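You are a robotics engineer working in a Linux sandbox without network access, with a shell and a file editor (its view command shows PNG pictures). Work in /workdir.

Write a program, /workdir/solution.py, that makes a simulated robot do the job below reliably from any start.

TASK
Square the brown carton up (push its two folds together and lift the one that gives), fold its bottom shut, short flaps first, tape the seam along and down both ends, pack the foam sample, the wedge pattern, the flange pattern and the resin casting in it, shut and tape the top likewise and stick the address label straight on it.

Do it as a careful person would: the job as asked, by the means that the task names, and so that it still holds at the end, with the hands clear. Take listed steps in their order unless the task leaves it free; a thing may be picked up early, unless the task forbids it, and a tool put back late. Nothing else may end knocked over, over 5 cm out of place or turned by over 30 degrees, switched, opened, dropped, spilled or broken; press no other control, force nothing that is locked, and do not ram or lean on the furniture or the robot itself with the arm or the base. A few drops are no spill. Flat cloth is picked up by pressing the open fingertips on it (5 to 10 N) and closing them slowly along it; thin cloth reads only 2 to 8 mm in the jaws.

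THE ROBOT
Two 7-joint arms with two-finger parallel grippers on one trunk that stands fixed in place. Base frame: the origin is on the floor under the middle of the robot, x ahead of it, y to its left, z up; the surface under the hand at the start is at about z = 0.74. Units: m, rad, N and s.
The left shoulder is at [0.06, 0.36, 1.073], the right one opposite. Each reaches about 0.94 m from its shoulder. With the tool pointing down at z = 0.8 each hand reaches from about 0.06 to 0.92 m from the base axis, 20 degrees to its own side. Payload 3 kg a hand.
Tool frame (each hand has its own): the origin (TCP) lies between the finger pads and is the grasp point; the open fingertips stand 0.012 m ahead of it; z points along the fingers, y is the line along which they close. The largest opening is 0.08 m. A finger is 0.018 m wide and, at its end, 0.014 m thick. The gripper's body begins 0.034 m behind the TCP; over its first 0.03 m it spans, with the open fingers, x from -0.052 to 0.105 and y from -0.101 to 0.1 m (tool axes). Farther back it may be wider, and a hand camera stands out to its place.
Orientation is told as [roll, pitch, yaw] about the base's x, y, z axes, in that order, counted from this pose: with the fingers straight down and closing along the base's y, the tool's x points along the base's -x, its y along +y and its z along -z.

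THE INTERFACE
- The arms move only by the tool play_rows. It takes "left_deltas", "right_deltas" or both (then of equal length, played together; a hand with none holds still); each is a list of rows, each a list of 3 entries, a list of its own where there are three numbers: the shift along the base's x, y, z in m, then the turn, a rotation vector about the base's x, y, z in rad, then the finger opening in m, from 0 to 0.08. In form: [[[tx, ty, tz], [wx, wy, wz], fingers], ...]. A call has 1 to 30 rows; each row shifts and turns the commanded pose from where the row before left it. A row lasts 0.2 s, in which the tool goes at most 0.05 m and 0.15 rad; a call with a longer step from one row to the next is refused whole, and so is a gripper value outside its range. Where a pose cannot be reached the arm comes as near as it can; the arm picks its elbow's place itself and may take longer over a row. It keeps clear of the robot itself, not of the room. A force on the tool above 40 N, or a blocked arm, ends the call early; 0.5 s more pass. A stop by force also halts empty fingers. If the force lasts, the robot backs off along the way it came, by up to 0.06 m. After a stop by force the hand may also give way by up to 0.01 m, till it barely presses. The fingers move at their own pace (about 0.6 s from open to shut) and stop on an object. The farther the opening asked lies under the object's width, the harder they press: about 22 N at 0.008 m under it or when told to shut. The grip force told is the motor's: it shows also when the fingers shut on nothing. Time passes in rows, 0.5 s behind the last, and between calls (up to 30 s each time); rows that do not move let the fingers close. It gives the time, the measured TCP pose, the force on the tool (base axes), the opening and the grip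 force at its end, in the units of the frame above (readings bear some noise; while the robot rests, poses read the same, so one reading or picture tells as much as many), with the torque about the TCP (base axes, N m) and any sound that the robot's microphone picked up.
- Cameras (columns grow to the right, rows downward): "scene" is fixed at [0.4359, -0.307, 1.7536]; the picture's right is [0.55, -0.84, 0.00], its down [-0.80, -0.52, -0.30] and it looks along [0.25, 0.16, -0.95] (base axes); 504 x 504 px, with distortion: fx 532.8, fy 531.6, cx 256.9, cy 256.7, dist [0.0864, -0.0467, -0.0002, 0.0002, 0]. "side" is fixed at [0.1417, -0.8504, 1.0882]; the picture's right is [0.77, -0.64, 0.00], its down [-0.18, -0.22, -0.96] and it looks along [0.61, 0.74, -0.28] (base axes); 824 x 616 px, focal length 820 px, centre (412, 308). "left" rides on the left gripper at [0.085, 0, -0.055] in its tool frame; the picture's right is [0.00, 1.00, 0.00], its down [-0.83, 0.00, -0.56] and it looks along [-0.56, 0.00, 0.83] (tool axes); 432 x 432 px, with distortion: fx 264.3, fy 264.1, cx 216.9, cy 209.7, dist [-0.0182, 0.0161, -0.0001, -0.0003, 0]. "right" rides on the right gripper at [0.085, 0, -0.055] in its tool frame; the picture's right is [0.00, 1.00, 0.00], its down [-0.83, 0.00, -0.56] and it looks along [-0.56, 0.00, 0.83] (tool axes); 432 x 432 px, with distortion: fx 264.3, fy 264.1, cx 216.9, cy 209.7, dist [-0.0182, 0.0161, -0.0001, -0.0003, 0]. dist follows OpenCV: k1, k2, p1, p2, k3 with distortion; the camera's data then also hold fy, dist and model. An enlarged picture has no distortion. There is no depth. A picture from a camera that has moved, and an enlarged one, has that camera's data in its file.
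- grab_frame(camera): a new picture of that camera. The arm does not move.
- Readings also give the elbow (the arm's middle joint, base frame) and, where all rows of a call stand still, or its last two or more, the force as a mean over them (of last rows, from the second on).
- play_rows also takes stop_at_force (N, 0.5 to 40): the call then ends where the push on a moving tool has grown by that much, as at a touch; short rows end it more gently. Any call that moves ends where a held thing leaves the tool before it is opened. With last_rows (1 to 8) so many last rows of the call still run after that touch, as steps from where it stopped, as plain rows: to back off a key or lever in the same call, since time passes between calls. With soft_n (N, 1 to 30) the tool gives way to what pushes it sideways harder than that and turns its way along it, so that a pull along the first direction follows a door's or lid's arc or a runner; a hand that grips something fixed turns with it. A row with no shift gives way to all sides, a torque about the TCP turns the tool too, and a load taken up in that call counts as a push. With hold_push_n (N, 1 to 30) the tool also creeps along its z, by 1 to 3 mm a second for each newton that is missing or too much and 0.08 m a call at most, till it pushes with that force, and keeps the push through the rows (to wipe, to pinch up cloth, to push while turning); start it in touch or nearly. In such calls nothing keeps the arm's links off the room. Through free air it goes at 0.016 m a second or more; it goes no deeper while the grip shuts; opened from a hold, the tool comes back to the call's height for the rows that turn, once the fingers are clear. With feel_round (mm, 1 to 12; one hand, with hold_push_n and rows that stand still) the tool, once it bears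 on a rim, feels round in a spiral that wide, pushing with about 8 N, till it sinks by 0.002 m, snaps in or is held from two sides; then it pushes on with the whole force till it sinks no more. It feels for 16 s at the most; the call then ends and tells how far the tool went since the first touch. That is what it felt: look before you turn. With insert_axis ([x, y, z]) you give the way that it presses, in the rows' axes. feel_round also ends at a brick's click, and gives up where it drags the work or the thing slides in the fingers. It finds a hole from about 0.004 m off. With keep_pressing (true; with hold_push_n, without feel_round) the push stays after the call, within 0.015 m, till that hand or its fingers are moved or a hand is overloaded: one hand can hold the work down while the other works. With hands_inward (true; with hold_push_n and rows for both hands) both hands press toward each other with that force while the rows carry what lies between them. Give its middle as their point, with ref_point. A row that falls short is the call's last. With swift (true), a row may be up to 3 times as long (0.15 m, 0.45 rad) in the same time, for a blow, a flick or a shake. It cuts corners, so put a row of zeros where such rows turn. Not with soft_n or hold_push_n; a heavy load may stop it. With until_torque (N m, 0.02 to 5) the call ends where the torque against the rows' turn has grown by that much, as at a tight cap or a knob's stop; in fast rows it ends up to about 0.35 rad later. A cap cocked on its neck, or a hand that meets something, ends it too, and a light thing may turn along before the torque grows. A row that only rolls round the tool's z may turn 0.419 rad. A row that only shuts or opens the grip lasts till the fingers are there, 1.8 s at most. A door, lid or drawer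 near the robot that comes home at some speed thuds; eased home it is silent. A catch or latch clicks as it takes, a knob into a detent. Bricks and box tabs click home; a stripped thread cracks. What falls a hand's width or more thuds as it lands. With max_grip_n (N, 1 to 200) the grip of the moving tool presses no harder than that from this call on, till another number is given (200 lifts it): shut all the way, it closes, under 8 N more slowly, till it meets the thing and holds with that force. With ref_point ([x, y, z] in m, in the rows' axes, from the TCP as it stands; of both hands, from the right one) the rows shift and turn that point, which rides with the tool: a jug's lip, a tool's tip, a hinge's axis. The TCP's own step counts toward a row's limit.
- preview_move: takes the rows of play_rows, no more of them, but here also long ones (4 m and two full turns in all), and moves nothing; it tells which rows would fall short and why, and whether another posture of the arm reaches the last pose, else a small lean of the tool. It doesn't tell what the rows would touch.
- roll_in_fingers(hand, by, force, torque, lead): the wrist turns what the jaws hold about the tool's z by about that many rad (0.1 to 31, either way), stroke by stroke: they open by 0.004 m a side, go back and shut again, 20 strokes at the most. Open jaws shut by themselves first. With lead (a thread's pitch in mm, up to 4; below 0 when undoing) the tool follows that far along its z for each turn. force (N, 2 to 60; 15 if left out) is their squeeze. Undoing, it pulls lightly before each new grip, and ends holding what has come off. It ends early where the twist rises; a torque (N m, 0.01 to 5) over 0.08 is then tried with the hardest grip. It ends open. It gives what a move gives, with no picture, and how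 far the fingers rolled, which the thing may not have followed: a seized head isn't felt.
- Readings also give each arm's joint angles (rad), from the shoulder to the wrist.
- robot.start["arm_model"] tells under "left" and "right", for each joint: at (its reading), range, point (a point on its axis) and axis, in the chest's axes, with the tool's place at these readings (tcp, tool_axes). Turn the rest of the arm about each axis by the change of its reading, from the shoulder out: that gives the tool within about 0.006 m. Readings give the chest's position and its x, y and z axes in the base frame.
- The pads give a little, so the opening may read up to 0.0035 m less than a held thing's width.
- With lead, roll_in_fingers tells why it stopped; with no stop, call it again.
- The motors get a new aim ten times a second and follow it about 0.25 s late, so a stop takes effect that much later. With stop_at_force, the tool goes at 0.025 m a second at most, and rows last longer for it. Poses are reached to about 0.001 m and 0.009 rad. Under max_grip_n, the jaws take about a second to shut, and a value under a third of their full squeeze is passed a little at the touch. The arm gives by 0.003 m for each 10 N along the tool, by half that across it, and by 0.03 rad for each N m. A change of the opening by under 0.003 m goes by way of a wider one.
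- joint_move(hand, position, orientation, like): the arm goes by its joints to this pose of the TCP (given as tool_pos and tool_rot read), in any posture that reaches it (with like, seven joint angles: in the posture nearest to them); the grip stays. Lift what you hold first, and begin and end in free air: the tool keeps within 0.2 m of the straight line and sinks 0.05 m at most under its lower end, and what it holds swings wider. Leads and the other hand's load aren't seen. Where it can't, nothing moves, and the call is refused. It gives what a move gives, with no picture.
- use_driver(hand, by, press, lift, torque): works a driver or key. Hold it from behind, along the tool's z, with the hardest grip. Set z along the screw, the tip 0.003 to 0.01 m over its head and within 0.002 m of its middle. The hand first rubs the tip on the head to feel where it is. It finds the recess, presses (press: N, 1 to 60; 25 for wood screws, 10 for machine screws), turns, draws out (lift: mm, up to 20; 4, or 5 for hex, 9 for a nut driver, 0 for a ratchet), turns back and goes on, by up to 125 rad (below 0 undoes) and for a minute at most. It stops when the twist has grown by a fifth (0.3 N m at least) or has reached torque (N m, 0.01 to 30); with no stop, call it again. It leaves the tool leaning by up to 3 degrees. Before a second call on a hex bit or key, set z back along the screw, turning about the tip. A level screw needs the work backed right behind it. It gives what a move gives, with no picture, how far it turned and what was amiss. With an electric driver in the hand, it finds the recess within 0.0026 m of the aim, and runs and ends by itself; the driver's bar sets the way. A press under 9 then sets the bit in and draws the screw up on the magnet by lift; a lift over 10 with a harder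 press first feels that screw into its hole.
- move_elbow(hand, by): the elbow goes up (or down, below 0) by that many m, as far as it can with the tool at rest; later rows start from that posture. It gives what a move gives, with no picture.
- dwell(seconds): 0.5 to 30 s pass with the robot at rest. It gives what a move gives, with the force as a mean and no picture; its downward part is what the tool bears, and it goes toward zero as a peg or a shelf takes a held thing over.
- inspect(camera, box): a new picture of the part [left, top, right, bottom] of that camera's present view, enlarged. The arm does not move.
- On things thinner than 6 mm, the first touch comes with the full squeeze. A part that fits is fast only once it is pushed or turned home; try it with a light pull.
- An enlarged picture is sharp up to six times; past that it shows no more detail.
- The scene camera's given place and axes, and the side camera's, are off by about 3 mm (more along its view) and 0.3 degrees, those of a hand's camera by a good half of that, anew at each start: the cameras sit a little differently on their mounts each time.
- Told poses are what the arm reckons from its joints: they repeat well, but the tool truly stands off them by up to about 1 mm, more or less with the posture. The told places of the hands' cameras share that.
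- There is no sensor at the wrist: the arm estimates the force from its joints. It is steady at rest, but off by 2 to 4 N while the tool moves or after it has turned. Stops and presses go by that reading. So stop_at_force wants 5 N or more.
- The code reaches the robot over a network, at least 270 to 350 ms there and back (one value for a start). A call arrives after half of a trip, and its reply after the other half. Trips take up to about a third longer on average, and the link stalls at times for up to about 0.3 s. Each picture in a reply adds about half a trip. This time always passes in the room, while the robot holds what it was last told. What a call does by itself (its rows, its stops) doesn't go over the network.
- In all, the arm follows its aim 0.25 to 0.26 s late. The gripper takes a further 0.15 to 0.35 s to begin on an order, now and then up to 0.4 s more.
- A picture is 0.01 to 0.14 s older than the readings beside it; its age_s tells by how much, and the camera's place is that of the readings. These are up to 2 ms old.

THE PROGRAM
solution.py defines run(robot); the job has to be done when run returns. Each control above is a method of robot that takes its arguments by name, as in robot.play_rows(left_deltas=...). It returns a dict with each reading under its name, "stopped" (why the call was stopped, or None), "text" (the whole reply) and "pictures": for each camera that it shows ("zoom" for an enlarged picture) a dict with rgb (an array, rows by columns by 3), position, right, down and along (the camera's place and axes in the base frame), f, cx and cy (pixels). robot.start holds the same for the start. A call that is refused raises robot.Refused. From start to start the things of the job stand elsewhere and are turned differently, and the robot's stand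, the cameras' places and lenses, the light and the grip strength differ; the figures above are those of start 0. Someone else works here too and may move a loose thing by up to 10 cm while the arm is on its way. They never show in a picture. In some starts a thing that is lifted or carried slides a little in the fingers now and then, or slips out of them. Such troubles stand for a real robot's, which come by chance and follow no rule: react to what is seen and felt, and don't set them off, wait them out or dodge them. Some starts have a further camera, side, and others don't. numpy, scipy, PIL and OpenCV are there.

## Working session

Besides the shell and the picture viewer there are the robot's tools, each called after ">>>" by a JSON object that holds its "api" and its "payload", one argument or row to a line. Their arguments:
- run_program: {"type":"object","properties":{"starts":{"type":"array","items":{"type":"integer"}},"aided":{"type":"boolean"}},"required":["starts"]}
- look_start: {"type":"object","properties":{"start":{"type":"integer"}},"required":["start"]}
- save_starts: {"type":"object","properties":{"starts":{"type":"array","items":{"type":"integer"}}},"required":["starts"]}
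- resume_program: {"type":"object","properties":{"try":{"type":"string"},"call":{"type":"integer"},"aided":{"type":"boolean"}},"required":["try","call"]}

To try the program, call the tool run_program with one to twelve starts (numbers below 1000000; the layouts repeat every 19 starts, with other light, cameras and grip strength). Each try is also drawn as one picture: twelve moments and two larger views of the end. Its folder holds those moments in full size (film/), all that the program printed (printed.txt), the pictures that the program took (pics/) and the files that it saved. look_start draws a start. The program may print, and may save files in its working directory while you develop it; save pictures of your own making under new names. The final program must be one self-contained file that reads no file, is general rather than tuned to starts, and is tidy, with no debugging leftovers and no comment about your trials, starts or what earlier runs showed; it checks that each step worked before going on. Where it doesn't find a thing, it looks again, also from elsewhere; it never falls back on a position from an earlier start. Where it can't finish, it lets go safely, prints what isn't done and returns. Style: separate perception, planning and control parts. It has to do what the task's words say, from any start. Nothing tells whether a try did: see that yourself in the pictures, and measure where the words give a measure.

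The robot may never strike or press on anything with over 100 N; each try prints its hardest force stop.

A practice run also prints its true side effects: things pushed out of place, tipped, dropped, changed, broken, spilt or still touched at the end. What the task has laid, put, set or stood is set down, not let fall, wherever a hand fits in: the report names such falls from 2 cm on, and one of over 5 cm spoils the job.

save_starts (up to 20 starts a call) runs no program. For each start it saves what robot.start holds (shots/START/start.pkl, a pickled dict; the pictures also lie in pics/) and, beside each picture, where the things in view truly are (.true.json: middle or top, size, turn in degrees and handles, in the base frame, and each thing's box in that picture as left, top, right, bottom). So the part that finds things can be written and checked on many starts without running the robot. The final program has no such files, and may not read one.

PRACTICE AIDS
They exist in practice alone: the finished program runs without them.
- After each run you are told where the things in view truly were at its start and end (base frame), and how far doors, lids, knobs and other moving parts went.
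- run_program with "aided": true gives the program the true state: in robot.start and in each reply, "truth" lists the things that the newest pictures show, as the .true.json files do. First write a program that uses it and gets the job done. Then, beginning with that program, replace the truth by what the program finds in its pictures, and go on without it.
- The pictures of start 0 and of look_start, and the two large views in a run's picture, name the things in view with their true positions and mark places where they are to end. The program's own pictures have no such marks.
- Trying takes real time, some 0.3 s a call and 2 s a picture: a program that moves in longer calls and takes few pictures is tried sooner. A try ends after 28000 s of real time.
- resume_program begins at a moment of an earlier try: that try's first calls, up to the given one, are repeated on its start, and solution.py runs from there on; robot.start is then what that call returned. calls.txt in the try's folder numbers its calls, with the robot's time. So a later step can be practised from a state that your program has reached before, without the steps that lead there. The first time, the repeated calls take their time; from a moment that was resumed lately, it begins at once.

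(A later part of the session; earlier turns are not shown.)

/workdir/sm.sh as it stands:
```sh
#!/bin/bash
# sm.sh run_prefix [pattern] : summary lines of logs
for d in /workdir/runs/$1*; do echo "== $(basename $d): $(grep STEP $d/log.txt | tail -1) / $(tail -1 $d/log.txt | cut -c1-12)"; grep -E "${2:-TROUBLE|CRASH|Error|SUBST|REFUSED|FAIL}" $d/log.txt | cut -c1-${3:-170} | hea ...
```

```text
truly, parts that move: brown carton back bottom flap turns from 90 (shut) to 0 (open) degrees: 0 at the start, -0.9 to 90.3 on the way, 90 at the end; brown carton right bottom flap turns from 90 (shut) to 0 (open) degrees: -0 at the start, -0 to 114.2 on the way, 89.7 at the end; brown carton back wall turns from 90 (shut) to 0 (open) degrees: 178 at the start, 90 to 178 on the way, 91 at the end; brown carton front bottom flap turns from 90 (shut) to 0 (open) degrees: 0 at the start, 0 to 90.3 on the way, 90 at the end; brown carton left bottom flap turns from 90 (shut) to 0 (open) degrees: 0 at the start, 0 to 120.2 on the way, 89.7 at the end; brown carton back top flap turns from 90 (shut) to 0 (open) degrees: 0 at the start, -49.8 to 90.3 on the way, 90.2 at the end; brown carton left wall turns from 90 (shut) to 0 (open) degrees: 2 at the start, 2 to 90 on the way, 89 at the end; brown carton front top flap turns from 90 (shut) to 0 (open) degrees: 0 at the start, -36.1 to 90.3 on the way, 90.2 at the end
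All done.

start 27: the program ran to its end; ended at 753 s after 276 calls; force stops 0; side effects: none; picture: runs/052_start27/film.png
truly, at the start (base frame, m): brown carton middle [0.735, -0.179, 0.742], turned -102.0 degrees; foam sample middle [0.744, 0.281, 0.755], turned 26.0 degrees; brown carton inside top [0.694, -0.169, 0.823], turned -102.0 degrees; wedge pattern middle [0.736, -0.001, 0.753], turned 145.0 degrees; flange pattern middle [0.635, 0.093, 0.755], turned 73.0 degrees; resin casting middle [0.738, 0.11, 0.757], turned -134.0 degrees; address label middle [0.894, 0.089, 0.815], turned -112.0 degrees; brown carton back bottom flap middle [0.614, -0.315, 0.751], turned to 0.0 degrees (shut 90.0, open 0.0); brown carton right bottom flap middle [0.611, -0.346, 0.745], turned to -0.0 degrees (shut 90.0, open 0.0); brown carton front bottom flap middle [0.648, -0.159, 0.742], turned to 0.0 degrees (shut 90.0, open 0.0); brown carton left bottom flap middle [0.659, -0.131, 0.748], turned to 0.0 degrees (shut 90.0, open 0.0); brown carton back wall middle [0.701, -0.335, 0.751], turned to 178.0 degrees (shut 90.0, open 0.0); brown carton right wall middle [0.694, -0.364, 0.745], turned to 2.0 degrees (shut 90.0, open 0.0); brown carton left wall middle [0.742, -0.149, 0.748], turned to 2.0 degrees (shut 90.0, open 0.0); brown carton back top flap middle [0.787, -0.354, 0.751], turned to 0.0 degrees (shut 90.0, open 0.0); brown carton right top flap middle [0.777, -0.382, 0.745], turned to -0.0 degrees (shut 90.0, open 0.0)
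truly, at the end (base frame, m): brown carton middle [0.692, -0.144, 0.79], turned -106.0 degrees; foam sample middle [0.62, -0.04, 0.762], turned -17.0 degrees; brown carton inside top [0.613, -0.122, 0.748], turned -106.0 degrees; wedge pattern middle [0.556, -0.188, 0.76], turned 157.0 degrees; flange pattern middle [0.585, -0.143, 0.762], turned 29.0 degrees; resin casting middle [0.603, -0.096, 0.763], turned 165.0 degrees; address label middle [0.578, -0.088, 0.84], turned 165.0 degrees; brown carton right top flap middle [0.592, -0.191, 0.834], turned to 89.8 degrees (shut 90.0, open 0.0); brown carton left top flap middle [0.633, -0.054, 0.834], turned to 89.8 degrees (shut 90.0, open 0.0); brown carton back top flap middle [0.573, -0.113, 0.838], turned to 90.0 degrees (shut 90.0, open 0.0); brown carton right wall middle [0.582, -0.23, 0.79], turned to 89.0 degrees (shut 90.0, open 0.0); brown carton left wall middle [0.643, -0.015, 0.79], turned to 89.0 degrees (shut 90.0, open 0.0); brown carton front top flap middle [0.652, -0.133, 0.838], turned to 90.1 degrees (shut 90.0, open 0.0); brown carton back wall middle [0.533, -0.101, 0.79], turned to 91.0 degrees (shut 90.0, open 0.0); brown carton right bottom flap middle [0.592, -0.191, 0.745], turned to 89.7 degrees (shut 90.0, open 0.0); brown carton left bottom flap middle [0.633, -0.054, 0.745], turned to 89.7 degrees (shut 90.0, open 0.0)
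truly, parts that move: brown carton back bottom flap turns from 90 (shut) to 0 (open) degrees: 0 at the start, 0 to 90.3 on the way, 90 at the end; brown carton right bottom flap turns from 90 (shut) to 0 (open) degrees: -0 at the start, -0 to 117.6 on the way, 89.7 at the end; brown carton front bottom flap turns from 90 (shut) to 0 (open) degrees: 0 at the start, 0 to 90.3 on the way, 90 at the end; brown carton left bottom flap turns from 90 (shut) to 0 (open) degrees: 0 at the start, 0 to 115.6 on the way, 89.7 at the end; brown carton back wall turns from 90 (shut) to 0 (open) degrees: 178 at the start, 88.8 to 178 on the way, 91 at the end; brown carton right wall turns from 90 (shut) to 0 (open) degrees: 2 at the start, 2 to 91.2 on the way, 89 at the end; brown carton left wall turns from 90 (shut) to 0 (open) degrees: 2 at the start, 2 to 91.2 on the way, 89 at the end; brown carton back top flap turns from 90 (shut) to 0 (open) degrees: 0 at the start, -50.7 to 90.1 on the way, 90 at the end
All done.

start 28: the program ran to its end; ended at 777 s after 321 calls; force stops 3, the hardest at 52 N; side effects: none; picture: runs/052_start28/film.png
truly, at the start (base frame, m): brown carton middle [0.62, -0.256, 0.742], turned -110.0 degrees; foam sample middle [0.598, 0.046, 0.755], turned -85.0 degrees; brown carton inside top [0.58, -0.242, 0.823], turned -110.0 degrees; wedge pattern middle [0.682, 0.179, 0.753], turned 58.0 degrees; flange pattern middle [0.506, 0.059, 0.755], turned 170.0 degrees; resin casting middle [0.402, 0.1, 0.757], turned 73.0 degrees; address label middle [0.705, 0.04, 0.815], turned -90.0 degrees; brown carton front bottom flap middle [0.536, -0.226, 0.742], turned to 0.0 degrees (shut 90.0, open 0.0); brown carton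 left bottom flap middle [0.55, -0.199, 0.748], turned to 0.0 degrees (shut 90.0, open 0.0); brown carton back bottom flap middle [0.482, -0.376, 0.751], turned to 0.0 degrees (shut 90.0, open 0.0); brown carton left wall middle [0.63, -0.228, 0.748], turned to 2.0 degrees (shut 90.0, open 0.0); brown carton right bottom flap middle [0.476, -0.406, 0.745], turned to -0.0 degrees (shut 90.0, open 0.0); brown carton back wall middle [0.566, -0.406, 0.751], turned to 178.0 degrees (shut 90.0, open 0.0); brown carton right wall middle [0.556, -0.435, 0.745], turned to 2.0 degrees (shut 90.0, open 0.0); label feeder middle [0.731, 0.04, 0.777], turned -90.0 degrees; brown carton left top flap middle [0.71, -0.256, 0.748], turned to 0.0 degrees (shut 90.0, open 0.0)
truly, at the end (base frame, m): brown carton middle [0.709, -0.17, 0.79], turned -122.0 degrees; foam sample middle [0.663, -0.045, 0.762], turned 149.0 degrees; brown carton inside top [0.64, -0.127, 0.748], turned -122.0 degrees; wedge pattern middle [0.574, -0.18, 0.76], turned -15.0 degrees; flange pattern middle [0.598, -0.145, 0.77], turned 105.0 degrees; resin casting middle [0.622, -0.112, 0.76], turned -30.0 degrees; address label middle [0.706, 0.04, 0.815], turned -90.0 degrees; brown carton back top flap middle [0.553, -0.075, 0.874], turned to -28.1 degrees (shut 90.0, open 0.0); brown carton right top flap middle [0.599, -0.193, 0.856], turned to 58.1 degrees (shut 90.0, open 0.0); brown carton left top flap middle [0.68, -0.062, 0.856], turned to 57.1 degrees (shut 90.0, open 0.0); brown carton right wall middle [0.58, -0.223, 0.79], turned to 89.8 degrees (shut 90.0, open 0.0); brown carton back wall middle [0.57, -0.085, 0.79], turned to 90.2 degrees (shut 90.0, open 0.0); brown carton left wall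 middle [0.698, -0.032, 0.79], turned to 89.8 degrees (shut 90.0, open 0.0); brown carton front top flap middle [0.722, -0.178, 0.876], turned to -22.1 degrees (shut 90.0, open 0.0); label feeder middle [0.732, 0.04, 0.777], turned -90.0 degrees; brown carton left bottom flap middle [0.677, -0.067, 0.745], turned to 89.7 degrees (shut 90.0, open 0.0)
truly, parts that move: brown carton front bottom flap turns from 90 (shut) to 0 (open) degrees: 0 at the start, -1.2 to 90.3 on the way, 90 at the end; brown carton left bottom flap turns from 90 (shut) to 0 (open) degrees: 0 at the start, 0 to 122.4 on the way, 89.7 at the end; brown carton back bottom flap turns from 90 (shut) to 0 (open) degrees: 0 at the start, -1.5 to 90.3 on the way, 90 at the end; brown carton left wall turns from 90 (shut) to 0 (open) degrees: 2 at the start, 2 to 89.8 on the way, 89.8 at the end; brown carton right bottom flap turns from 90 (shut) to 0 (open) degrees: -0 at the start, -0 to 114.8 on the way, 89.7 at the end; brown carton back wall turns from 90 (shut) to 0 (open) degrees: 178 at the start, 90.2 to 178 on the way, 90.2 at the end; brown carton right wall turns from 90 (shut) to 0 (open) degrees: 2 at the start, 2 to 89.8 on the way, 89.8 at the end; brown carton left top flap turns from 90 (shut) to 0 (open) degrees: 0 at the start, -1.6 to 109.5 on the way, 57.1 at the end
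Could not make room for the carton: can't get hold of the wedge pattern
Could not make room for the carton: stopped in row 8 (left hand): the held thing left the tool; the commanded pose is now the measured one
Could not open the top wide: a long flap is still in the way
Could not fold the top shut: a pose is out of reach
Could not fold the top shut: stopped in row 21 (right hand): the force on the tool passed its limit at 40 N (the readings are from after the stop); the commanded pose is now the measured one
Could not fold the top shut: stopped in row 25 (right hand): the force on the tool passed its limit at 42 N (the readings are from after the stop); the commanded pose is now the measured one
Could not fold the top shut: stopped in row 30 (right hand): the force on the tool passed its limit at 52 N (the readings are from after the stop); the commanded pose is now the measured one
Not done: fold the top shut; tape the top; stick the label on; press the label down and check it

start 29: the program ran to its end; ended at 731 s after 315 calls; force stops 8, the hardest at 51 N; side effects: none; picture: runs/052_start29/film.png
truly, at the start (base frame, m): brown carton middle [0.693, -0.219, 0.742], turned -98.0 degrees; foam sample middle [0.825, -0.072, 0.755], turned 148.0 degrees; brown carton inside top [0.651, -0.213, 0.823], turned -98.0 degrees; wedge pattern middle [0.658, 0.228, 0.753], turned 134.0 degrees; flange pattern middle [0.791, 0.065, 0.755], turned 145.0 degrees; resin casting middle [0.632, -0.018, 0.757], turned 147.0 degrees; address label middle [0.885, 0.073, 0.815], turned -94.0 degrees; brown carton back bottom flap middle [0.582, -0.365, 0.751], turned to 0.0 degrees (shut 90.0, open 0.0); brown carton back wall middle [0.669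, -0.378, 0.751], turned to 178.0 degrees (shut 90.0, open 0.0); brown carton right bottom flap middle [0.581, -0.395, 0.745], turned to -0.0 degrees (shut 90.0, open 0.0); brown carton front bottom flap middle [0.605, -0.207, 0.742], turned to 0.0 degrees (shut 90.0, open 0.0); brown carton left bottom flap middle [0.613, -0.177, 0.748], turned to 0.0 degrees (shut 90.0, open 0.0); brown carton right wall middle [0.665, -0.408, 0.745], turned to 2.0 degrees (shut 90.0, open 0.0); brown carton left wall middle [0.697, -0.19, 0.748], turned to 2.0 degrees (shut 90.0, open 0.0); brown carton back top flap middle [0.757, -0.391, 0.751], turned to 0.0 degrees (shut 90.0, open 0.0); brown carton right top flap middle [0.749, -0.42, 0.745], turned to -0.0 degrees (shut 90.0, open 0.0)
truly, at the end (base frame, m): brown carton middle [0.596, -0.205, 0.869], turned -97.0 degrees; foam sample middle [0.56, 0.119, 0.755], turned 90.0 degrees; brown carton inside top [0.677, -0.214, 0.911], turned -97.0 degrees; wedge pattern middle [0.658, 0.228, 0.753], turned 134.0 degrees; flange pattern middle [0.791, 0.065, 0.755], turned 145.0 degrees; resin casting middle [0.685, 0.121, 0.757], turned 179.0 degrees; address label middle [0.885, 0.073, 0.815], turned -94.0 degrees; brown carton left bottom flap middle [0.684, -0.146, 0.913], turned to 89.8 degrees (shut 90.0, open 0.0); brown carton right bottom flap middle [0.67, -0.287, 0.913], turned to 89.8 degrees (shut 90.0, open 0.0); brown carton front bottom flap middle [0.637, -0.209, 0.917], turned to 90.1 degrees (shut 90.0, open 0.0); brown carton left wall middle [0.69, -0.105, 0.869], turned to 88.2 degrees (shut 90.0, open 0.0); brown carton right wall middle [0.665, -0.328, 0.869], turned to 88.2 degrees (shut 90.0, open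 0.0); brown carton back bottom flap middle [0.718, -0.224, 0.917], turned to 89.9 degrees (shut 90.0, open 0.0); brown carton back wall middle [0.758, -0.228, 0.869], turned to 91.8 degrees (shut 90.0, open 0.0); brown carton left top flap middle [0.69, -0.106, 0.784], turned to 1.3 degrees (shut 90.0, open 0.0); brown carton right top flap middle [0.664, -0.327, 0.784], turned to 1.4 degrees (shut 90.0, open 0.0)
truly, parts that move: brown carton back bottom flap turns from 90 (shut) to 0 (open) degrees: 0 at the start, -0.7 to 90.3 on the way, 89.9 at the end; brown carton back wall turns from 90 (shut) to 0 (open) degrees: 178 at the start, 90 to 178 on the way, 91.8 at the end; brown carton right bottom flap turns from 90 (shut) to 0 (open) degrees: -0 at the start, -0 to 115.9 on the way, 89.8 at the end; brown carton front bottom flap turns from 90 (shut) to 0 (open) degrees: 0 at the start, 0 to 90.3 on the way, 90.1 at the end; brown carton left bottom flap turns from 90 (shut) to 0 (open) degrees: 0 at the start, 0 to 120.8 on the way, 89.8 at the end; brown carton right wall turns from 90 (shut) to 0 (open) degrees: 2 at the start, 2 to 90 on the way, 88.2 at the end; brown carton left wall turns from 90 (shut) to 0 (open) degrees: 2 at the start, 2 to 90 on the way, 88.2 at the end; brown carton back top flap turns from 90 (shut) to 0 (open) degrees: 0 at the start, 0 to 1.6 on the way, 1.1 at the end
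Could not turn the carton upright: it doesn't turn over
Could not open the top wide: a pose is out of reach
Could not open the top wide: a pose is out of reach
Could not open the top wide: a pose is out of reach
Could not open the top wide: a pose is out of reach
Not done: open the top wide; pack the foam sample; pack the wedge pattern; pack the flange pattern; pack the resin casting; fold the top shut; tape the top; stick the label on; press the label down and check it

start 30: the program ran to its end; ended at 776 s after 281 calls; force stops 0; side effects: none; picture: runs/052_start30/film.png
truly, at the start (base frame, m): brown carton middle [0.607, -0.253, 0.742], turned -24.0 degrees; foam sample middle [0.693, -0.075, 0.755], turned -178.0 degrees; brown carton inside top [0.59, -0.291, 0.823], turned -24.0 degrees; wedge pattern middle [0.723, 0.096, 0.753], turned 31.0 degrees; flange pattern middle [0.594, -0.051, 0.755], turned 168.0 degrees; resin casting middle [0.556, 0.074, 0.757], turned 2.0 degrees; address label middle [0.836, -0.044, 0.815], turned -80.0 degrees; brown carton left bottom flap middle [0.545, -0.318, 0.748], turned to 0.0 degrees (shut 90.0, open 0.0); brown carton front bottom flap middle [0.571, -0.334, 0.742], turned to 0.0 degrees (shut 90.0, open 0.0); brown carton left wall middle [0.58, -0.241, 0.748], turned to 2.0 degrees (shut 90.0, open 0.0); brown carton left top flap middle [0.614, -0.163, 0.748], turned to 0.0 degrees (shut 90.0, open 0.0); brown carton front top flap middle [0.643, -0.172, 0.742], turned to 0.0 degrees (shut 90.0, open 0.0); brown carton back bottom flap middle [0.717, -0.399, 0.751], turned to 0.0 degrees (shut 90.0, open 0.0); brown carton back wall middle [0.753, -0.318, 0.751], turned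 to 178.0 degrees (shut 90.0, open 0.0); brown carton right bottom flap middle [0.746, -0.407, 0.745], turned to -0.0 degrees (shut 90.0, open 0.0); brown carton back top flap middle [0.789, -0.236, 0.751], turned to 0.0 degrees (shut 90.0, open 0.0)
truly, at the end (base frame, m): brown carton middle [0.645, -0.265, 0.79], turned -100.0 degrees; foam sample middle [0.571, -0.169, 0.762], turned 170.0 degrees; brown carton inside top [0.564, -0.251, 0.748], turned -100.0 degrees; wedge pattern middle [0.545, -0.319, 0.76], turned 19.0 degrees; flange pattern middle [0.539, -0.274, 0.762], turned -171.0 degrees; resin casting middle [0.55, -0.226, 0.763], turned -11.0 degrees; address label middle [0.526, -0.221, 0.84], turned 171.0 degrees; brown carton right top flap middle [0.551, -0.322, 0.834], turned to 89.9 degrees (shut 90.0, open 0.0); brown carton left top flap middle [0.577, -0.182, 0.834], turned to 89.9 degrees (shut 90.0, open 0.0); brown carton back top flap middle [0.523, -0.246, 0.838], turned to 90.2 degrees (shut 90.0, open 0.0); brown carton right wall middle [0.544, -0.362, 0.79], turned to 89.1 degrees (shut 90.0, open 0.0); brown carton left wall middle [0.584, -0.142, 0.79], turned to 89.1 degrees (shut 90.0, open 0.0); brown carton front top flap middle [0.605, -0.258, 0.838], turned to 90.2 degrees (shut 90.0, open 0.0); brown carton back wall middle [0.483, -0.238, 0.79], turned to 90.9 degrees (shut 90.0, open 0.0); brown carton right bottom flap middle [0.551, -0.322, 0.745], turned to 89.7 degrees (shut 90.0, open 0.0); brown carton left bottom flap middle [0.577, -0.182, 0.745], turned to 89.7 degrees (shut 90.0, open 0.0)
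truly, parts that move: brown carton left bottom flap turns from 90 (shut) to 0 (open) degrees: 0 at the start, 0 to 116.4 on the way, 89.7 at the end; brown carton front bottom flap turns from 90 (shut) to 0 (open) degrees: 0 at the start, 0 to 90.3 on the way, 90 at the end; brown carton left wall turns from 90 (shut) to 0 (open) degrees: 2 at the start, 2 to 90 on the way, 89.1 at the end; brown carton left top flap turns from 90 (shut) to 0 (open) degrees: 0 at the start, -0.9 to 111.2 on the way, 89.9 at the end; brown carton front top flap turns from 90 (shut) to 0 (open) degrees: 0 at the start, -36.3 to 90.3 on the way, 90.2 at the end; brown carton back bottom flap turns from 90 (shut) to 0 (open) degrees: 0 at the start, -0.3 to 90.3 on the way, 90 at the end; brown carton back wall turns from 90 (shut) to 0 (open) degrees: 178 at the start, 90 to 178 on the way, 90.9 at the end; brown carton right bottom flap turns from 90 (shut) to 0 (open) degrees: -0 at the start, -0.1 to 116.8 on the way, 89.7 at the end
All done.

start 31: the program ran to its end; ended at 825 s after 301 calls; force stops 1, the hardest at 40 N; side effects: none; picture: runs/052_start31/film.png
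truly, at the start (base frame, m): brown carton middle [0.565, -0.318, 0.742], turned 26.0 degrees; foam sample middle [0.658, -0.001, 0.755], turned 74.0 degrees; brown carton inside top [0.583, -0.356, 0.823], turned 26.0 degrees; wedge pattern middle [0.485, 0.174, 0.753], turned 133.0 degrees; flange pattern middle [0.587, 0.132, 0.755], turned 5.0 degrees; resin casting middle [0.459, 0.036, 0.757], turned -157.0 degrees; address label middle [0.777, 0.043, 0.815], turned -62.0 degrees; brown carton left top flap middle [0.5, -0.255, 0.748], turned to 0.0 degrees (shut 90.0, open 0.0); brown carton left wall middle [0.538, -0.331, 0.748], turned to 2.0 degrees (shut 90.0, open 0.0); brown carton front top flap middle [0.525, -0.238, 0.742], turned to 0.0 degrees (shut 90.0, open 0.0); brown carton left bottom flap middle [0.575, -0.407, 0.748], turned to 0.0 degrees (shut 90.0, open 0.0); label feeder middle [0.8, 0.055, 0.777], turned -62.0 degrees; brown carton front bottom flap middle [0.604, -0.397, 0.742], turned to 0.0 degrees (shut 90.0, open 0.0); brown carton back top flap middle [0.669, -0.167, 0.751], turned to 0.0 degrees (shut 90.0, open 0.0); brown carton back wall middle [0.708, -0.247, 0.751], turned to 178.0 degrees (shut 90.0, open 0.0); brown carton right top flap middle [0.698, -0.158, 0.745], turned to -0.0 degrees (shut 90.0, open 0.0)
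truly, at the end (base frame, m): brown carton middle [0.659, -0.254, 0.79], turned -101.0 degrees; foam sample middle [0.585, -0.158, 0.762], turned -14.0 degrees; brown carton inside top [0.579, -0.239, 0.748], turned -101.0 degrees; wedge pattern middle [0.563, -0.308, 0.76], turned 24.0 degrees; flange pattern middle [0.554, -0.263, 0.762], turned -37.0 degrees; resin casting middle [0.569, -0.216, 0.763], turned 170.0 degrees; address label middle [0.544, -0.208, 0.84], turned 171.0 degrees; brown carton right top flap middle [0.565, -0.31, 0.834], turned to 89.9 degrees (shut 90.0, open 0.0); brown carton left top flap middle [0.592, -0.17, 0.834], turned to 89.9 degrees (shut 90.0, open 0.0); brown carton back top flap middle [0.538, -0.233, 0.838], turned to 90.2 degrees (shut 90.0, open 0.0); brown carton right wall middle [0.558, -0.35, 0.79], turned to 89.3 degrees (shut 90.0, open 0.0); brown carton left wall middle [0.599, -0.13, 0.79], turned to 89.3 degrees (shut 90.0, open 0.0); brown carton front top flap middle [0.619, -0.247, 0.838], turned to 90.2 degrees (shut 90.0, open 0.0); brown carton back wall middle [0.498, -0.226, 0.79], turned to 90.7 degrees (shut 90.0, open 0.0); brown carton left bottom flap middle [0.592, -0.17, 0.745], turned to 89.7 degrees (shut 90.0, open 0.0); brown carton back bottom flap middle [0.538, -0.233, 0.742], turned to 90.0 degrees (shut 90.0, open 0.0)
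truly, parts that move: brown carton left top flap turns from 90 (shut) to 0 (open) degrees: 0 at the start, -0.8 to 108.6 on the way, 89.9 at the end; brown carton left wall turns from 90 (shut) to 0 (open) degrees: 2 at the start, 2 to 90.3 on the way, 89.3 at the end; brown carton front top flap turns from 90 (shut) to 0 (open) degrees: 0 at the start, -36.7 to 90.3 on the way, 90.2 at the end; brown carton left bottom flap turns from 90 (shut) to 0 (open) degrees: 0 at the start, 0 to 120.4 on the way, 89.7 at the end; brown carton front bottom flap turns from 90 (shut) to 0 (open) degrees: 0 at the start, 0 to 90.3 on the way, 90 at the end; brown carton back top flap turns from 90 (shut) to 0 (open) degrees: 0 at the start, -51.2 to 90.3 on the way, 90.2 at the end; brown carton back wall turns from 90 (shut) to 0 (open) degrees: 178 at the start, 89.7 to 178 on the way, 90.7 at the end; brown carton right top flap turns from 90 (shut) to 0 (open) degrees: -0 at the start, -0.1 to 111.4 on the way, 89.9 at the end
All done.

start 32: the program ran to its end; ended at 940 s after 337 calls; force stops 0; side effects: none; picture: runs/052_start32/film.png
truly, at the start (base frame, m): brown carton middle [0.688, -0.291, 0.742], turned -70.0 degrees; foam sample middle [0.554, -0.09, 0.755], turned 134.0 degrees; brown carton inside top [0.648, -0.305, 0.823], turned -70.0 degrees; wedge pattern middle [0.642, 0.123, 0.753], turned -179.0 degrees; flange pattern middle [0.468, 0.024, 0.755], turned -71.0 degrees; resin casting middle [0.572, 0.027, 0.757], turned 155.0 degrees; address label middle [0.763, -0.005, 0.815], turned -127.0 degrees; brown carton front bottom flap middle [0.604, -0.321, 0.742], turned to 0.0 degrees (shut 90.0, open 0.0); brown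 carton left bottom flap middle [0.598, -0.291, 0.748], turned to 0.0 degrees (shut 90.0, open 0.0); brown carton back bottom flap middle [0.659, -0.471, 0.751], turned to 0.0 degrees (shut 90.0, open 0.0); brown carton right bottom flap middle [0.673, -0.498, 0.745], turned to -0.0 degrees (shut 90.0, open 0.0); brown carton left wall middle [0.678, -0.262, 0.748], turned to 2.0 degrees (shut 90.0, open 0.0); brown carton back wall middle [0.742, -0.441, 0.751], turned to 178.0 degrees (shut 90.0, open 0.0); brown carton right wall middle [0.753, -0.47, 0.745], turned to 2.0 degrees (shut 90.0, open 0.0); brown carton left top flap middle [0.758, -0.234, 0.748], turned to 0.0 degrees (shut 90.0, open 0.0); brown carton front top flap middle [0.772, -0.261, 0.742], turned to 0.0 degrees (shut 90.0, open 0.0)
truly, at the end (base frame, m): brown carton middle [0.644, -0.147, 0.79], turned -107.0 degrees; address label middle [0.532, -0.088, 0.84], turned 164.0 degrees; brown carton right top flap middle [0.544, -0.193, 0.834], turned to 89.9 degrees (shut 90.0, open 0.0); brown carton left top flap middle [0.586, -0.057, 0.834], turned to 89.9 degrees (shut 90.0, open 0.0); brown carton back top flap middle [0.525, -0.114, 0.838], turned to 90.2 degrees (shut 90.0, open 0.0); brown carton right wall middle [0.533, -0.232, 0.79], turned to 89.2 degrees (shut 90.0, open 0.0); brown carton left wall middle [0.597, -0.017, 0.79], turned to 89.2 degrees (shut 90.0, open 0.0); brown carton front top flap middle [0.605, -0.135, 0.838], turned to 90.2 degrees (shut 90.0, open 0.0); brown carton back wall middle [0.486, -0.102, 0.79], turned to 90.8 degrees (shut 90.0, open 0.0); brown carton back bottom flap middle [0.525, -0.114, 0.742], turned to 90.0 degrees (shut 90.0, open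 0.0); brown carton front bottom flap middle [0.605, -0.135, 0.742], turned to 90.0 degrees (shut 90.0, open 0.0); label feeder middle [0.783, -0.02, 0.777], turned -127.0 degrees
truly, parts that move: brown carton front bottom flap turns from 90 (shut) to 0 (open) degrees: 0 at the start, -1 to 90.3 on the way, 90 at the end; brown carton left bottom flap turns from 90 (shut) to 0 (open) degrees: 0 at the start, 0 to 117.3 on the way, 89.7 at the end; brown carton back bottom flap turns from 90 (shut) to 0 (open) degrees: 0 at the start, -0.9 to 90.3 on the way, 90 at the end; brown carton right bottom flap turns from 90 (shut) to 0 (open) degrees: -0 at the start, -0 to 117 on the way, 89.7 at the end; brown carton left wall turns from 90 (shut) to 0 (open) degrees: 2 at the start, 2 to 90.4 on the way, 89.2 at the end; brown carton back wall turns from 90 (shut) to 0 (open) degrees: 178 at the start, 89.6 to 178 on the way, 90.8 at the end; brown carton right wall turns from 90 (shut) to 0 (open) degrees: 2 at the start, 2 to 90.4 on the way, 89.2 at the end; brown carton left top flap turns from 90 (shut) to 0 (open) degrees: 0 at the start, 0 to 112.5 on the way, 89.9 at the end
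Could not tape the bottom: the tape gun is not in the hand
Could not tape the top: can't see the tape gun
Could not tape the top: stopped in row 12 (right hand): the held thing left the tool; the commanded pose is now the measured one
All done.
```

```bash
cd /workdir; ./sm.sh 052 "TROUBLE|CRASH|STOP|MOVED|FIND_STUCK" 190 12
```

```text
== 052_start19: [280 760] STEP 15 press the label down and check it / [283 764] EN
[12 32]   make_room/park/put_down/feel 1  l644,132,768 F1,0,0 w40 q0.2,0.7,0.1,1.9,-0.6,0.5,-1.5 STOP stopped in row 1 (left hand): the force on the tool changed by as much as was asked; the
[199 532]   pack/stow/feel 2  l572,-103,795 F-3,-0,2 w36 q0.7,0.8,0.1,1.6,-0.5,0.7,-2.4 STOP stopped in row 2 (left hand): the force on the tool changed by as much as was asked; the commande
[200 534] MOVED pack/stow 580,-121,-107.0 -> 583,-128,-108.0
[283 764] FIND_STUCK_LABEL [-0.023 -0.042  0.706] cpu0.1
== 052_start20: [268 738] STEP 15 press the label down and check it / [271 742] EN
[12 31]   make_room/park/put_down/feel 1  l601,139,774 F-0,-0,-1 w38 q0.2,0.6,0.2,2.1,-0.2,0.5,-0.2 STOP stopped in row 1 (left hand): the force on the tool changed by as much as was asked; 
[63 166] MOVED fold_flaps 565,-120,-106.0 -> 564,-130,-107.0
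[120 336] MOVED turn_upright/see_carton/look/picture 626,-203,-97.0 -> 546,-195,-97.0
[191 514]   pack/stow/feel 2  l559,-102,794 F3,-0,-0 w35 q0.8,0.8,0.0,1.7,-0.4,0.7,-2.4 STOP stopped in row 2 (left hand): the force on the tool changed by as much as was asked; the commande
[192 517] MOVED pack/stow 565,-119,-107.0 -> 569,-125,-108.0
[271 742] FIND_STUCK_LABEL [-0.025 -0.041  1.536] cpu0.1
== 052_start21: [414 1099] STEP 15 press the label down and check it / [417 1103] E
[12 32]   make_room/park/put_down/feel 1  l639,100,771 F-1,0,-0 w32 q0.3,0.7,0.2,1.8,-0.2,0.6,-0.5 STOP stopped in row 1 (left hand): the force on the tool changed by as much as was asked; t
[19 51]   make_room/park/put_down/feel 1  l458,240,773 F-1,2,-0 w35 q0.1,0.3,0.2,2.6,-0.3,0.2,-1.8 STOP stopped in row 1 (left hand): the force on the tool changed by as much as was asked; t
[99 278] MOVED tape/lay_tape 565,-135,-106.0 -> 560,-141,-105.0
[128 366] MOVED turn_upright/see_carton/look/picture 423,-276,-97.0 -> 504,-284,-98.0
[138 396] MOVED flare 564,-137,-107.0 -> 571,-138,-108.0
[198 539]   pack/stow/feel 2  l560,-118,795 F-1,1,1 w35 q0.9,0.8,-0.1,1.6,-0.3,0.7,-2.4 STOP stopped in row 2 (left hand): the force on the tool changed by as much as was asked; the commande
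[216 578] TROUBLE a pose is out of reach
[225 592] MOVED let_go/back_off 571,-138,-108.0 -> 576,-163,-96.0
[238 624] TROUBLE a pose is out of reach
[247 638] MOVED let_go/back_off 564,-136,-107.0 -> 571,-152,-96.0
[284 752] MOVED tape/lay_tape 563,-138,-107.0 -> 560,-147,-107.0
[296 788] TROUBLE the tape is not on all the way
== 052_start22: [355 905] STEP 15 press the label down and check it / [359 914] EN
[27 83]   make_room/park/put_down/feel 1  r630,-39,770 F1,-1,1 w46 q0.2,0.8,0.3,1.9,-0.7,0.4,-2.1 STOP stopped in row 1 (right hand): the force on the tool changed by as much as was asked; t
[100 285] MOVED tape/lay_tape 574,-119,-106.0 -> 572,-125,-106.0
[109 318]   tape/return_gun 6  r663,-680,789 F0,-0,-0 w0 q-0.1,0.8,-0.4,1.6,0.5,0.7,-1.0 STOP stopped in row 6 (right hand): the held thing left the tool; the commanded pose is now the measu
[109 318] TROUBLE stopped in row 6 (right hand): the held thing left the tool; the commanded pose is now the measured one
[206 561]   pack/stow/feel 2  l577,-102,794 F2,1,0 w35 q0.8,0.8,-0.0,1.6,-0.4,0.7,-2.4 STOP stopped in row 2 (left hand): the force on the tool changed by as much as was asked; the commanded
[207 564] MOVED pack/stow 580,-120,-107.0 -> 584,-126,-108.0
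[222 611] MOVED fold_flaps 584,-126,-108.0 -> 586,-120,-108.0
[239 642]   tape/lay_tape 30  r686,-712,867 F-1,-1,-2 w0 q-0.5,0.8,-0.1,1.5,0.1,0.9,-1.0 STOP stopped in row 1 (right hand): the held thing left the tool; the commanded pose is now the measu
[239 642] TROUBLE stopped in row 1 (right hand): the held thing left the tool; the commanded pose is now the measured one
[330 840] TROUBLE can't see the label on its feeder
[359 914] FIND_STUCK_LABEL [-0.026 -0.043  1.447] cpu0.0
== 052_start24: [205 550] STEP 12 fold the top shut / [258 661] EN
[12 29]   make_room/park/put_down/feel 1  l401,68,764 F0,-1,-2 w40 q0.5,0.4,0.1,2.5,-0.2,0.2,-0.7 STOP stopped in row 1 (left hand): the force on the tool changed by as much as was asked; th
[19 47]   make_room/park/put_down/feel 1  l640,179,773 F-0,0,-1 w35 q0.3,0.7,0.0,1.9,-0.4,0.7,-1.0 STOP stopped in row 1 (left hand): the force on the tool changed by as much as was asked; t
[26 69]   make_room/park/put_down/feel 1  l440,201,778 F-1,-1,-0 w44 q-0.0,0.3,0.3,2.6,-0.5,0.2,-2.4 STOP stopped in row 1 (left hand): the force on the tool changed by as much as was asked;
[128 359] MOVED turn_upright/see_carton/look/picture 565,-322,-97.0 -> 485,-315,-97.0
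[200 542]   pack/stow/feel 2  l560,-105,795 F1,0,1 w35 q0.8,0.8,-0.0,1.7,-0.4,0.7,-2.4 STOP stopped in row 2 (left hand): the force on the tool changed by as much as was asked; the commanded
[209 563] MOVED fold_flaps 563,-123,-107.0 -> 570,-121,-108.0
[214 576] TROUBLE a pose is out of reach
[226 600] TROUBLE a pose is out of reach
[238 624] TROUBLE a pose is out of reach
[250 647] TROUBLE a pose is out of reach
== 052_start26: [280 744] STEP 15 press the label down and check it / [283 748] EN
[19 54]   make_room/park/put_down/feel 1  l611,280,771 F-1,-2,0 w33 q-0.4,0.6,0.5,2.1,-0.6,0.5,-2.6 STOP stopped in row 1 (left hand): the force on the tool changed by as much as was asked; 
[59 154] MOVED fold_flaps 575,-119,-107.0 -> 572,-132,-108.0
[197 524]   pack/stow/feel 2  l574,-102,795 F0,-0,2 w35 q0.9,0.8,-0.1,1.6,-0.3,0.7,-2.5 STOP stopped in row 2 (left hand): the force on the tool changed by as much as was asked; the commande
[198 527] MOVED pack/stow 580,-122,-107.0 -> 585,-126,-108.0
[274 731]   stick_label 30  l599,60,986 F1,-3,-0 w12 q2.3,-1.0,-1.8,2.0,-0.3,0.8,-2.9 r549,-111,854 F-1,1,-1 w0 q0.3,0.3,0.2,2.3,0.1,0.4,-0.9 STOP stopped in row 22 (right hand): the force o
[283 748] FIND_STUCK_LABEL [-0.024 -0.04   0.952] cpu0.1
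== 052_start27: [272 744] STEP 15 press the label down and check it / [276 752] EN
[12 35]   make_room/park/put_down/feel 1  l620,141,771 F1,0,-0 w32 q-0.0,0.7,0.4,2.0,-0.5,0.6,-1.9 STOP stopped in row 1 (left hand): the force on the tool changed by as much as was asked; t
[19 55]   make_room/park/put_down/feel 1  l613,240,764 F-0,-1,-2 w41 q-0.3,0.7,0.4,2.1,-0.6,0.5,-2.6 STOP stopped in row 1 (left hand): the force on the tool changed by as much as was asked;
[110 313] MOVED turn_upright/see_carton/look/picture 525,-200,-97.0 -> 606,-209,-98.0
[120 341] MOVED flare 605,-121,-107.0 -> 611,-124,-108.0
[196 520]   pack/stow/feel 2  l607,-104,794 F1,1,-0 w35 q0.7,0.9,0.0,1.5,-0.4,0.8,-2.4 STOP stopped in row 2 (left hand): the force on the tool changed by as much as was asked; the commanded
[276 752] FIND_STUCK_LABEL [-0.024 -0.043  0.303] cpu0.1
== 052_start28: [258 637] STEP 12 fold the top shut / [321 776] EN
[25 55] TROUBLE can't get hold of the wedge pattern
[35 85]   make_room/park/put_down/feel 1  l512,140,771 F-0,-1,-0 w32 q0.1,0.5,0.3,2.3,-0.4,0.4,-2.4 STOP stopped in row 1 (left hand): the force on the tool changed by as much as was asked; 
[41 101]   make_room/park/put_down 9  l611,180,815 F-1,0,-1 w0 q0.2,0.5,0.1,2.1,-0.1,0.6,-1.2  thud STOP stopped in row 8 (left hand): the held thing left the tool; the commanded pose is now
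[41 101] TROUBLE stopped in row 8 (left hand): the held thing left the tool; the commanded pose is now the measured one
[96 234] MOVED fold_flaps 565,-121,-106.0 -> 562,-129,-105.0
[163 430] MOVED turn_upright/see_carton/look/picture 419,-260,-97.0 -> 500,-270,-97.0
[177 466] TROUBLE a long flap is still in the way
[215 548] MOVED pack/stow/feel 566,-118,-107.0 -> 572,-119,-107.0
[216 553] MOVED pack/stow 572,-119,-107.0 -> 569,-132,-107.0
[228 579]   pack/stow/feel 2  l548,-133,802 F-1,-1,2 w32 q0.4,0.8,0.4,1.7,-0.4,0.5,-2.5 STOP stopped in row 2 (left hand): the force on the tool changed by as much as was asked; the commande
[231 585]   pack/stow/feel 2  l549,-130,803 F1,0,0 w32 q0.4,0.8,0.4,1.7,-0.4,0.6,-2.4 STOP stopped in row 2 (left hand): the force on the tool changed by as much as was asked; the commanded 
[234 590]   pack/stow/feel 2  l552,-122,804 F-1,-0,2 w32 q0.5,0.8,0.4,1.7,-0.5,0.7,-2.4 STOP stopped in row 2 (left hand): the force on the tool changed by as much as was asked; the commande
== 052_start29: [139 403] STEP 7 open the top wide / [315 731] EN
[20 62]   make_room/park/put_down/feel 1  r563,120,771 F1,-1,1 w47 q0.6,0.9,0.2,1.6,-0.3,0.7,-0.7 STOP stopped in row 1 (right hand): the force on the tool changed by as much as was asked; t
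[67 191] MOVED fold_flaps 609,-121,-106.0 -> 611,-127,-108.0
[129 383] TROUBLE it doesn't turn over
[146 416]   flare/see_flaps 30  l462,400,1138 F-1,-1,-7 w80 q-0.1,-0.3,-0.0,2.2,-0.0,1.5,-0.1 r532,-196,928 F-0,-1,-2 w75 q0.2,0.1,0.1,2.4,-0.1,0.6,-1.1 STOP stopped in row 24 (right hand): 
[147 417] MOVED flare/see_flaps/let_fingers_open 622,-211,-96.0 -> 615,-210,-96.0
[156 436]   flare/see_flaps 30  l462,400,1139 F-0,-1,-8 w80 q-0.1,-0.3,-0.0,2.2,-0.0,1.5,-0.1 r535,-203,928 F0,-2,1 w0 q0.2,0.0,0.1,2.5,-0.1,0.5,-1.1 STOP stopped in row 23 (right hand): the
[157 438] MOVED flare/see_flaps/let_fingers_open 627,-212,-96.0 -> 650,-214,-96.0
[166 458] TROUBLE a pose is out of reach
[186 492]   flare/see_flaps 30  l462,400,1139 F1,-1,-6 w80 q0.4,-0.3,-0.4,2.2,-0.1,1.6,0.0 r577,-205,930 F-0,-0,-1 w58 q0.2,0.2,0.1,2.3,-0.1,0.7,-1.1 STOP stopped in row 23 (right hand): the
[196 513]   flare/see_flaps 30  l462,401,1139 F-1,0,-7 w80 q0.3,-0.3,-0.4,2.2,-0.1,1.6,0.0 r591,-207,930 F-1,-1,1 w60 q0.2,0.2,0.1,2.2,-0.0,0.7,-1.2 STOP stopped in row 23 (right hand): the 
[210 539] TROUBLE a pose is out of reach
[233 577]   flare/see_flaps 30  l462,400,1139 F1,-1,-8 w80 q0.4,-0.3,-0.4,2.2,-0.1,1.5,0.0 r597,-206,931 F-0,-1,-4 w4 q0.2,0.2,0.1,2.2,-0.1,0.7,-1.1 STOP stopped in row 24 (right hand): the 
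== 052_start30: [278 770] STEP 15 press the label down and check it / [281 774] EN
[12 34]   make_room/park/put_down/feel 1  l555,120,773 F-0,1,-0 w35 q0.2,0.6,0.2,2.2,-0.3,0.4,-1.7 STOP stopped in row 1 (left hand): the force on the tool changed by as much as was asked; t
[19 58]   make_room/park/put_down/feel 1  l654,180,773 F1,-1,0 w32 q0.1,0.7,0.2,1.9,-0.2,0.6,-1.9 STOP stopped in row 1 (left hand): the force on the tool changed by as much as was asked; th
[26 77]   make_room/park/put_down/feel 1  l814,200,769 F0,1,-0 w44 q0.0,1.1,0.3,1.3,-0.5,0.6,-2.7 STOP stopped in row 1 (left hand): the force on the tool changed by as much as was asked; th
[99 277] MOVED tape/lay_tape 575,-117,-106.0 -> 573,-124,-106.0
[196 536]   pack/stow/feel 2  l574,-102,795 F0,0,1 w35 q0.5,0.8,0.4,1.6,-0.7,0.8,-2.2 STOP stopped in row 2 (left hand): the force on the tool changed by as much as was asked; the commanded 
[197 539] MOVED pack/stow 581,-119,-107.0 -> 585,-127,-107.0
[281 774] FIND_STUCK_LABEL [-0.023 -0.043  1.596] cpu0.1
== 052_start31: [297 815] STEP 15 press the label down and check it / [301 824] EN
[12 33]   make_room/park/put_down/feel 1  l564,240,773 F0,-0,1 w35 q0.0,0.5,0.2,2.3,-0.2,0.4,-2.7 STOP stopped in row 1 (left hand): the force on the tool changed by as much as was asked; th
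[75 194] MOVED fold_flaps 578,-118,-106.0 -> 576,-124,-107.0
[81 217] MOVED fold_flaps 576,-124,-107.0 -> 578,-130,-107.0
[103 277] MOVED tape/lay_tape 578,-130,-107.0 -> 572,-128,-107.0
[178 497] MOVED pack/stow/feel 581,-122,-107.0 -> 587,-124,-107.0
[207 566]   pack/stow/feel 2  l578,-105,795 F1,-0,2 w35 q0.5,0.8,0.3,1.6,-0.7,0.8,-2.3 STOP stopped in row 2 (left hand): the force on the tool changed by as much as was asked; the commanded
[291 801]   stick_label 30  l568,-53,986 F-1,0,2 w12 q-0.5,0.7,1.2,2.0,0.2,0.5,-3.0 r536,-230,853 F1,-0,1 w14 q-0.2,0.2,0.5,2.5,0.1,0.4,-1.2 STOP stopped in row 22 (right hand): the force on
[301 824] FIND_STUCK_LABEL [-0.026 -0.041  1.374] cpu0.1
== 052_start32: [334 935] STEP 15 press the label down and check it / [337 939] EN
[32 100]   make_room/park/put_down/feel 1  l459,100,771 F0,-2,2 w33 q0.3,0.5,0.3,2.4,-0.4,0.3,-2.3 STOP stopped in row 1 (left hand): the force on the tool changed by as much as was asked; t
[39 119]   make_room/park/put_down/feel 1  l520,200,769 F0,1,0 w44 q0.0,0.5,0.3,2.4,-0.4,0.3,-2.5 STOP stopped in row 1 (left hand): the force on the tool changed by as much as was asked; th
[117 338] MOVED tape/lay_tape 566,-120,-106.0 -> 563,-127,-106.0
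[122 358] TROUBLE the tape gun is not in the hand
[125 361]   let_go/back_off 4  r607,-713,867 F1,-1,-1 w0 q0.0,0.7,-0.7,1.8,0.5,0.9,-1.1 STOP stopped in row 1 (right hand): the held thing left the tool; the commanded pose is now the measur
[217 600]   pack/stow/feel 2  l560,-101,795 F2,0,0 w35 q1.1,0.8,-0.3,1.7,-0.1,0.7,-2.6 STOP stopped in row 2 (left hand): the force on the tool changed by as much as was asked; the commanded
[218 602] MOVED pack/stow 565,-119,-107.0 -> 570,-123,-108.0
[250 679] TROUBLE can't see the tape gun
[298 844]   tape/return_gun 14  r608,-661,890 F2,-2,-2 w0 q-0.3,0.5,-0.2,1.9,0.1,0.8,-1.1  thud STOP stopped in row 12 (right hand): the held thing left the tool; the commanded pose is now t
[298 844] TROUBLE stopped in row 12 (right hand): the held thing left the tool; the commanded pose is now the measured one
[337 939] FIND_STUCK_LABEL [-0.026 -0.043  0.31 ] cpu0.0
```

```bash
cd /workdir; grep -E "FIND_TABLE|PLAN_LAYOUT" runs/052_start{21,24,28,29}/log.txt; awk '/STEP 12/,0' runs/052_start24/log.txt | cut -c1-250 | head -24
```

```text
runs/052_start21/log.txt:[6 5] FIND_TABLE 408,300 894,-326,-2.5 cpu0.3
runs/052_start21/log.txt:[6 5] PLAN_LAYOUT 530,-240,-92.0 503,-285,-97.0 565,-135,-107.0 True cpu1.2
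runs/052_start24/log.txt:[6 6] FIND_TABLE 310,300 755,-375,-12.2 cpu0.3
runs/052_start24/log.txt:[6 6] PLAN_LAYOUT 560,-270,-92.0 485,-315,-97.0 565,-120,-107.0 True cpu1.3
runs/052_start28/log.txt:[6 6] FIND_TABLE 361,346 845,-325,0.4 cpu0.3
runs/052_start28/log.txt:[6 6] PLAN_LAYOUT 530,-240,-92.0 500,-270,-97.0 565,-120,-107.0 True cpu1.5
runs/052_start29/log.txt:[6 7] FIND_TABLE 513,350 970,-271,-5.6 cpu0.4
runs/052_start29/log.txt:[6 7] PLAN_LAYOUT 613,-240,-92.0 608,-210,-97.0 608,-120,-107.4 False cpu0.6
[205 550] STEP 12 fold the top shut
[206 555]   fold_flaps/see_flaps/see_carton/travel 17  l502,50,1101 F-0,-2,0 w80 q0.6,-0.1,-0.0,2.1,0.1,1.0,-0.6 r411,-239,1101 F-1,-1,3 w80 q1.0,-0.8,-0.6,2.6,-0.4,1.1,0.1
[208 555] SEE fold_flaps/see_flaps 568,-124,-107.4 stage 0 [ -1.  -0. -30. -27.] score 0.95 d0.9,2.4,0.6 h50 a89 [ -0.   0. -30. -24.] cpu0.3
[209 563] MOVED fold_flaps 563,-123,-107.0 -> 570,-121,-108.0
[209 563]   fold_flaps 30  l536,-38,841 F-1,-9,3 w0 q0.6,0.5,-0.0,2.0,1.0,0.7,-0.5 r493,-178,840 F0,7,3 w0 q2.2,-0.6,-2.0,2.7,0.3,-0.1,0.1
[210 566]   fold_flaps 13  l563,48,994 F-1,-3,-2 w0 q0.5,0.2,-0.1,2.1,0.9,1.0,-0.5 r466,-263,994 F-1,0,0 w0 q1.1,-0.7,-1.1,2.8,0.1,0.4,0.2
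[211 570]   fold_flaps/see_flaps/see_carton/travel 9  l500,57,1100 F0,-2,0 w80 q0.6,-0.1,-0.0,2.1,0.1,1.0,-0.7 r409,-234,1100 F-0,-1,4 w80 q1.0,-0.8,-0.6,2.6,-0.4,1.1,0.1
[213 570] SEE fold_flaps/see_flaps 571,-119,-107.3 stage 0 [ 68.  70. -31. -26.] score 0.95 d1.0,2.5,0.7 h50 a89 [ 56.  58. -30. -24.] cpu0.2
[214 576]   fold_flaps 30  l620,-108,967 F-0,-1,0 w80 q0.6,0.7,0.1,1.4,-0.1,1.1,-2.7 r376,-147,918 F-1,-3,1 w40 q-0.2,-0.4,0.9,2.9,-1.1,0.3,2.1 SHORT right row 18: the arm would meet the robot's body; short by 0.022 m and 0.07 rad)
[214 576] TROUBLE a pose is out of reach
[217 578]   let_go/back_off 4  l620,-108,997 F1,-1,0 w80 q0.6,0.7,0.1,1.3,-0.1,1.2,-2.7
[218 580]   let_go/back_off 4  r363,-142,944 F-1,-3,1 w40 q0.0,-0.5,0.7,2.9,-0.9,0.4,1.9
[219 583]   let_go/back_off 12  l589,-83,1070 F0,-1,0 w80 q0.6,0.5,0.2,1.4,-0.1,1.3,-2.7
[220 586]   let_go/back_off 12  r363,-143,1069 F-2,-2,1 w40 q0.4,-0.8,0.4,2.9,-0.5,0.7,1.4
[221 588]   let_go/back_off 4  l589,68,1070 F1,-3,0 w80 q0.4,0.2,0.1,1.9,-0.0,1.1,-2.9
[222 589]   let_go/back_off 3  r364,-232,1069 F-2,-2,2 w40 q0.5,-1.0,0.1,3.0,-0.7,0.7,1.3
[223 594]   fold_flaps/see_flaps/see_carton/travel 17  l503,62,1102 F0,-1,-1 w80 q0.4,-0.1,0.1,2.1,0.1,1.0,-0.7 r413,-229,1100 F0,-0,4 w80 q1.0,-0.7,-0.6,2.6,-0.4,1.1,0.1
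[225 594] SEE fold_flaps/see_flaps 571,-119,-107.3 stage 0 [ 69.  70. -30. -27.] score 0.94 d1.0,2.5,0.7 h50 a89 [ 56.  58. -30. -24.] cpu0.2
[226 600]   fold_flaps 30  l622,-109,966 F0,-1,-1 w80 q0.5,0.7,0.3,1.4,-0.2,1.1,-2.7 r377,-147,917 F-2,-2,2 w40 q-0.2,-0.4,0.9,2.9,-1.1,0.3,2.1 SHORT right row 18: the arm would meet the robot's body; short by 0.022 m and 0.07 rad)
[226 600] TROUBLE a pose is out of reach
[229 602]   let_go/back_off 4  l621,-109,996 F1,-1,0 w80 q0.5,0.7,0.3,1.3,-0.2,1.2,-2.7
[230 604]   let_go/back_off 4  r364,-143,944 F-1,-1,1 w40 q0.0,-0.5,0.8,2.9,-0.9,0.3,1.9
[231 607]   let_go/back_off 12  l591,-83,1069 F0,-2,0 w80 q0.4,0.5,0.3,1.4,-0.1,1.2,-2.7
[232 610]   let_go/back_off 12  r365,-143,1071 F-2,-3,0 w40 q0.4,-0.8,0.4,2.9,-0.5,0.7,1.4
```

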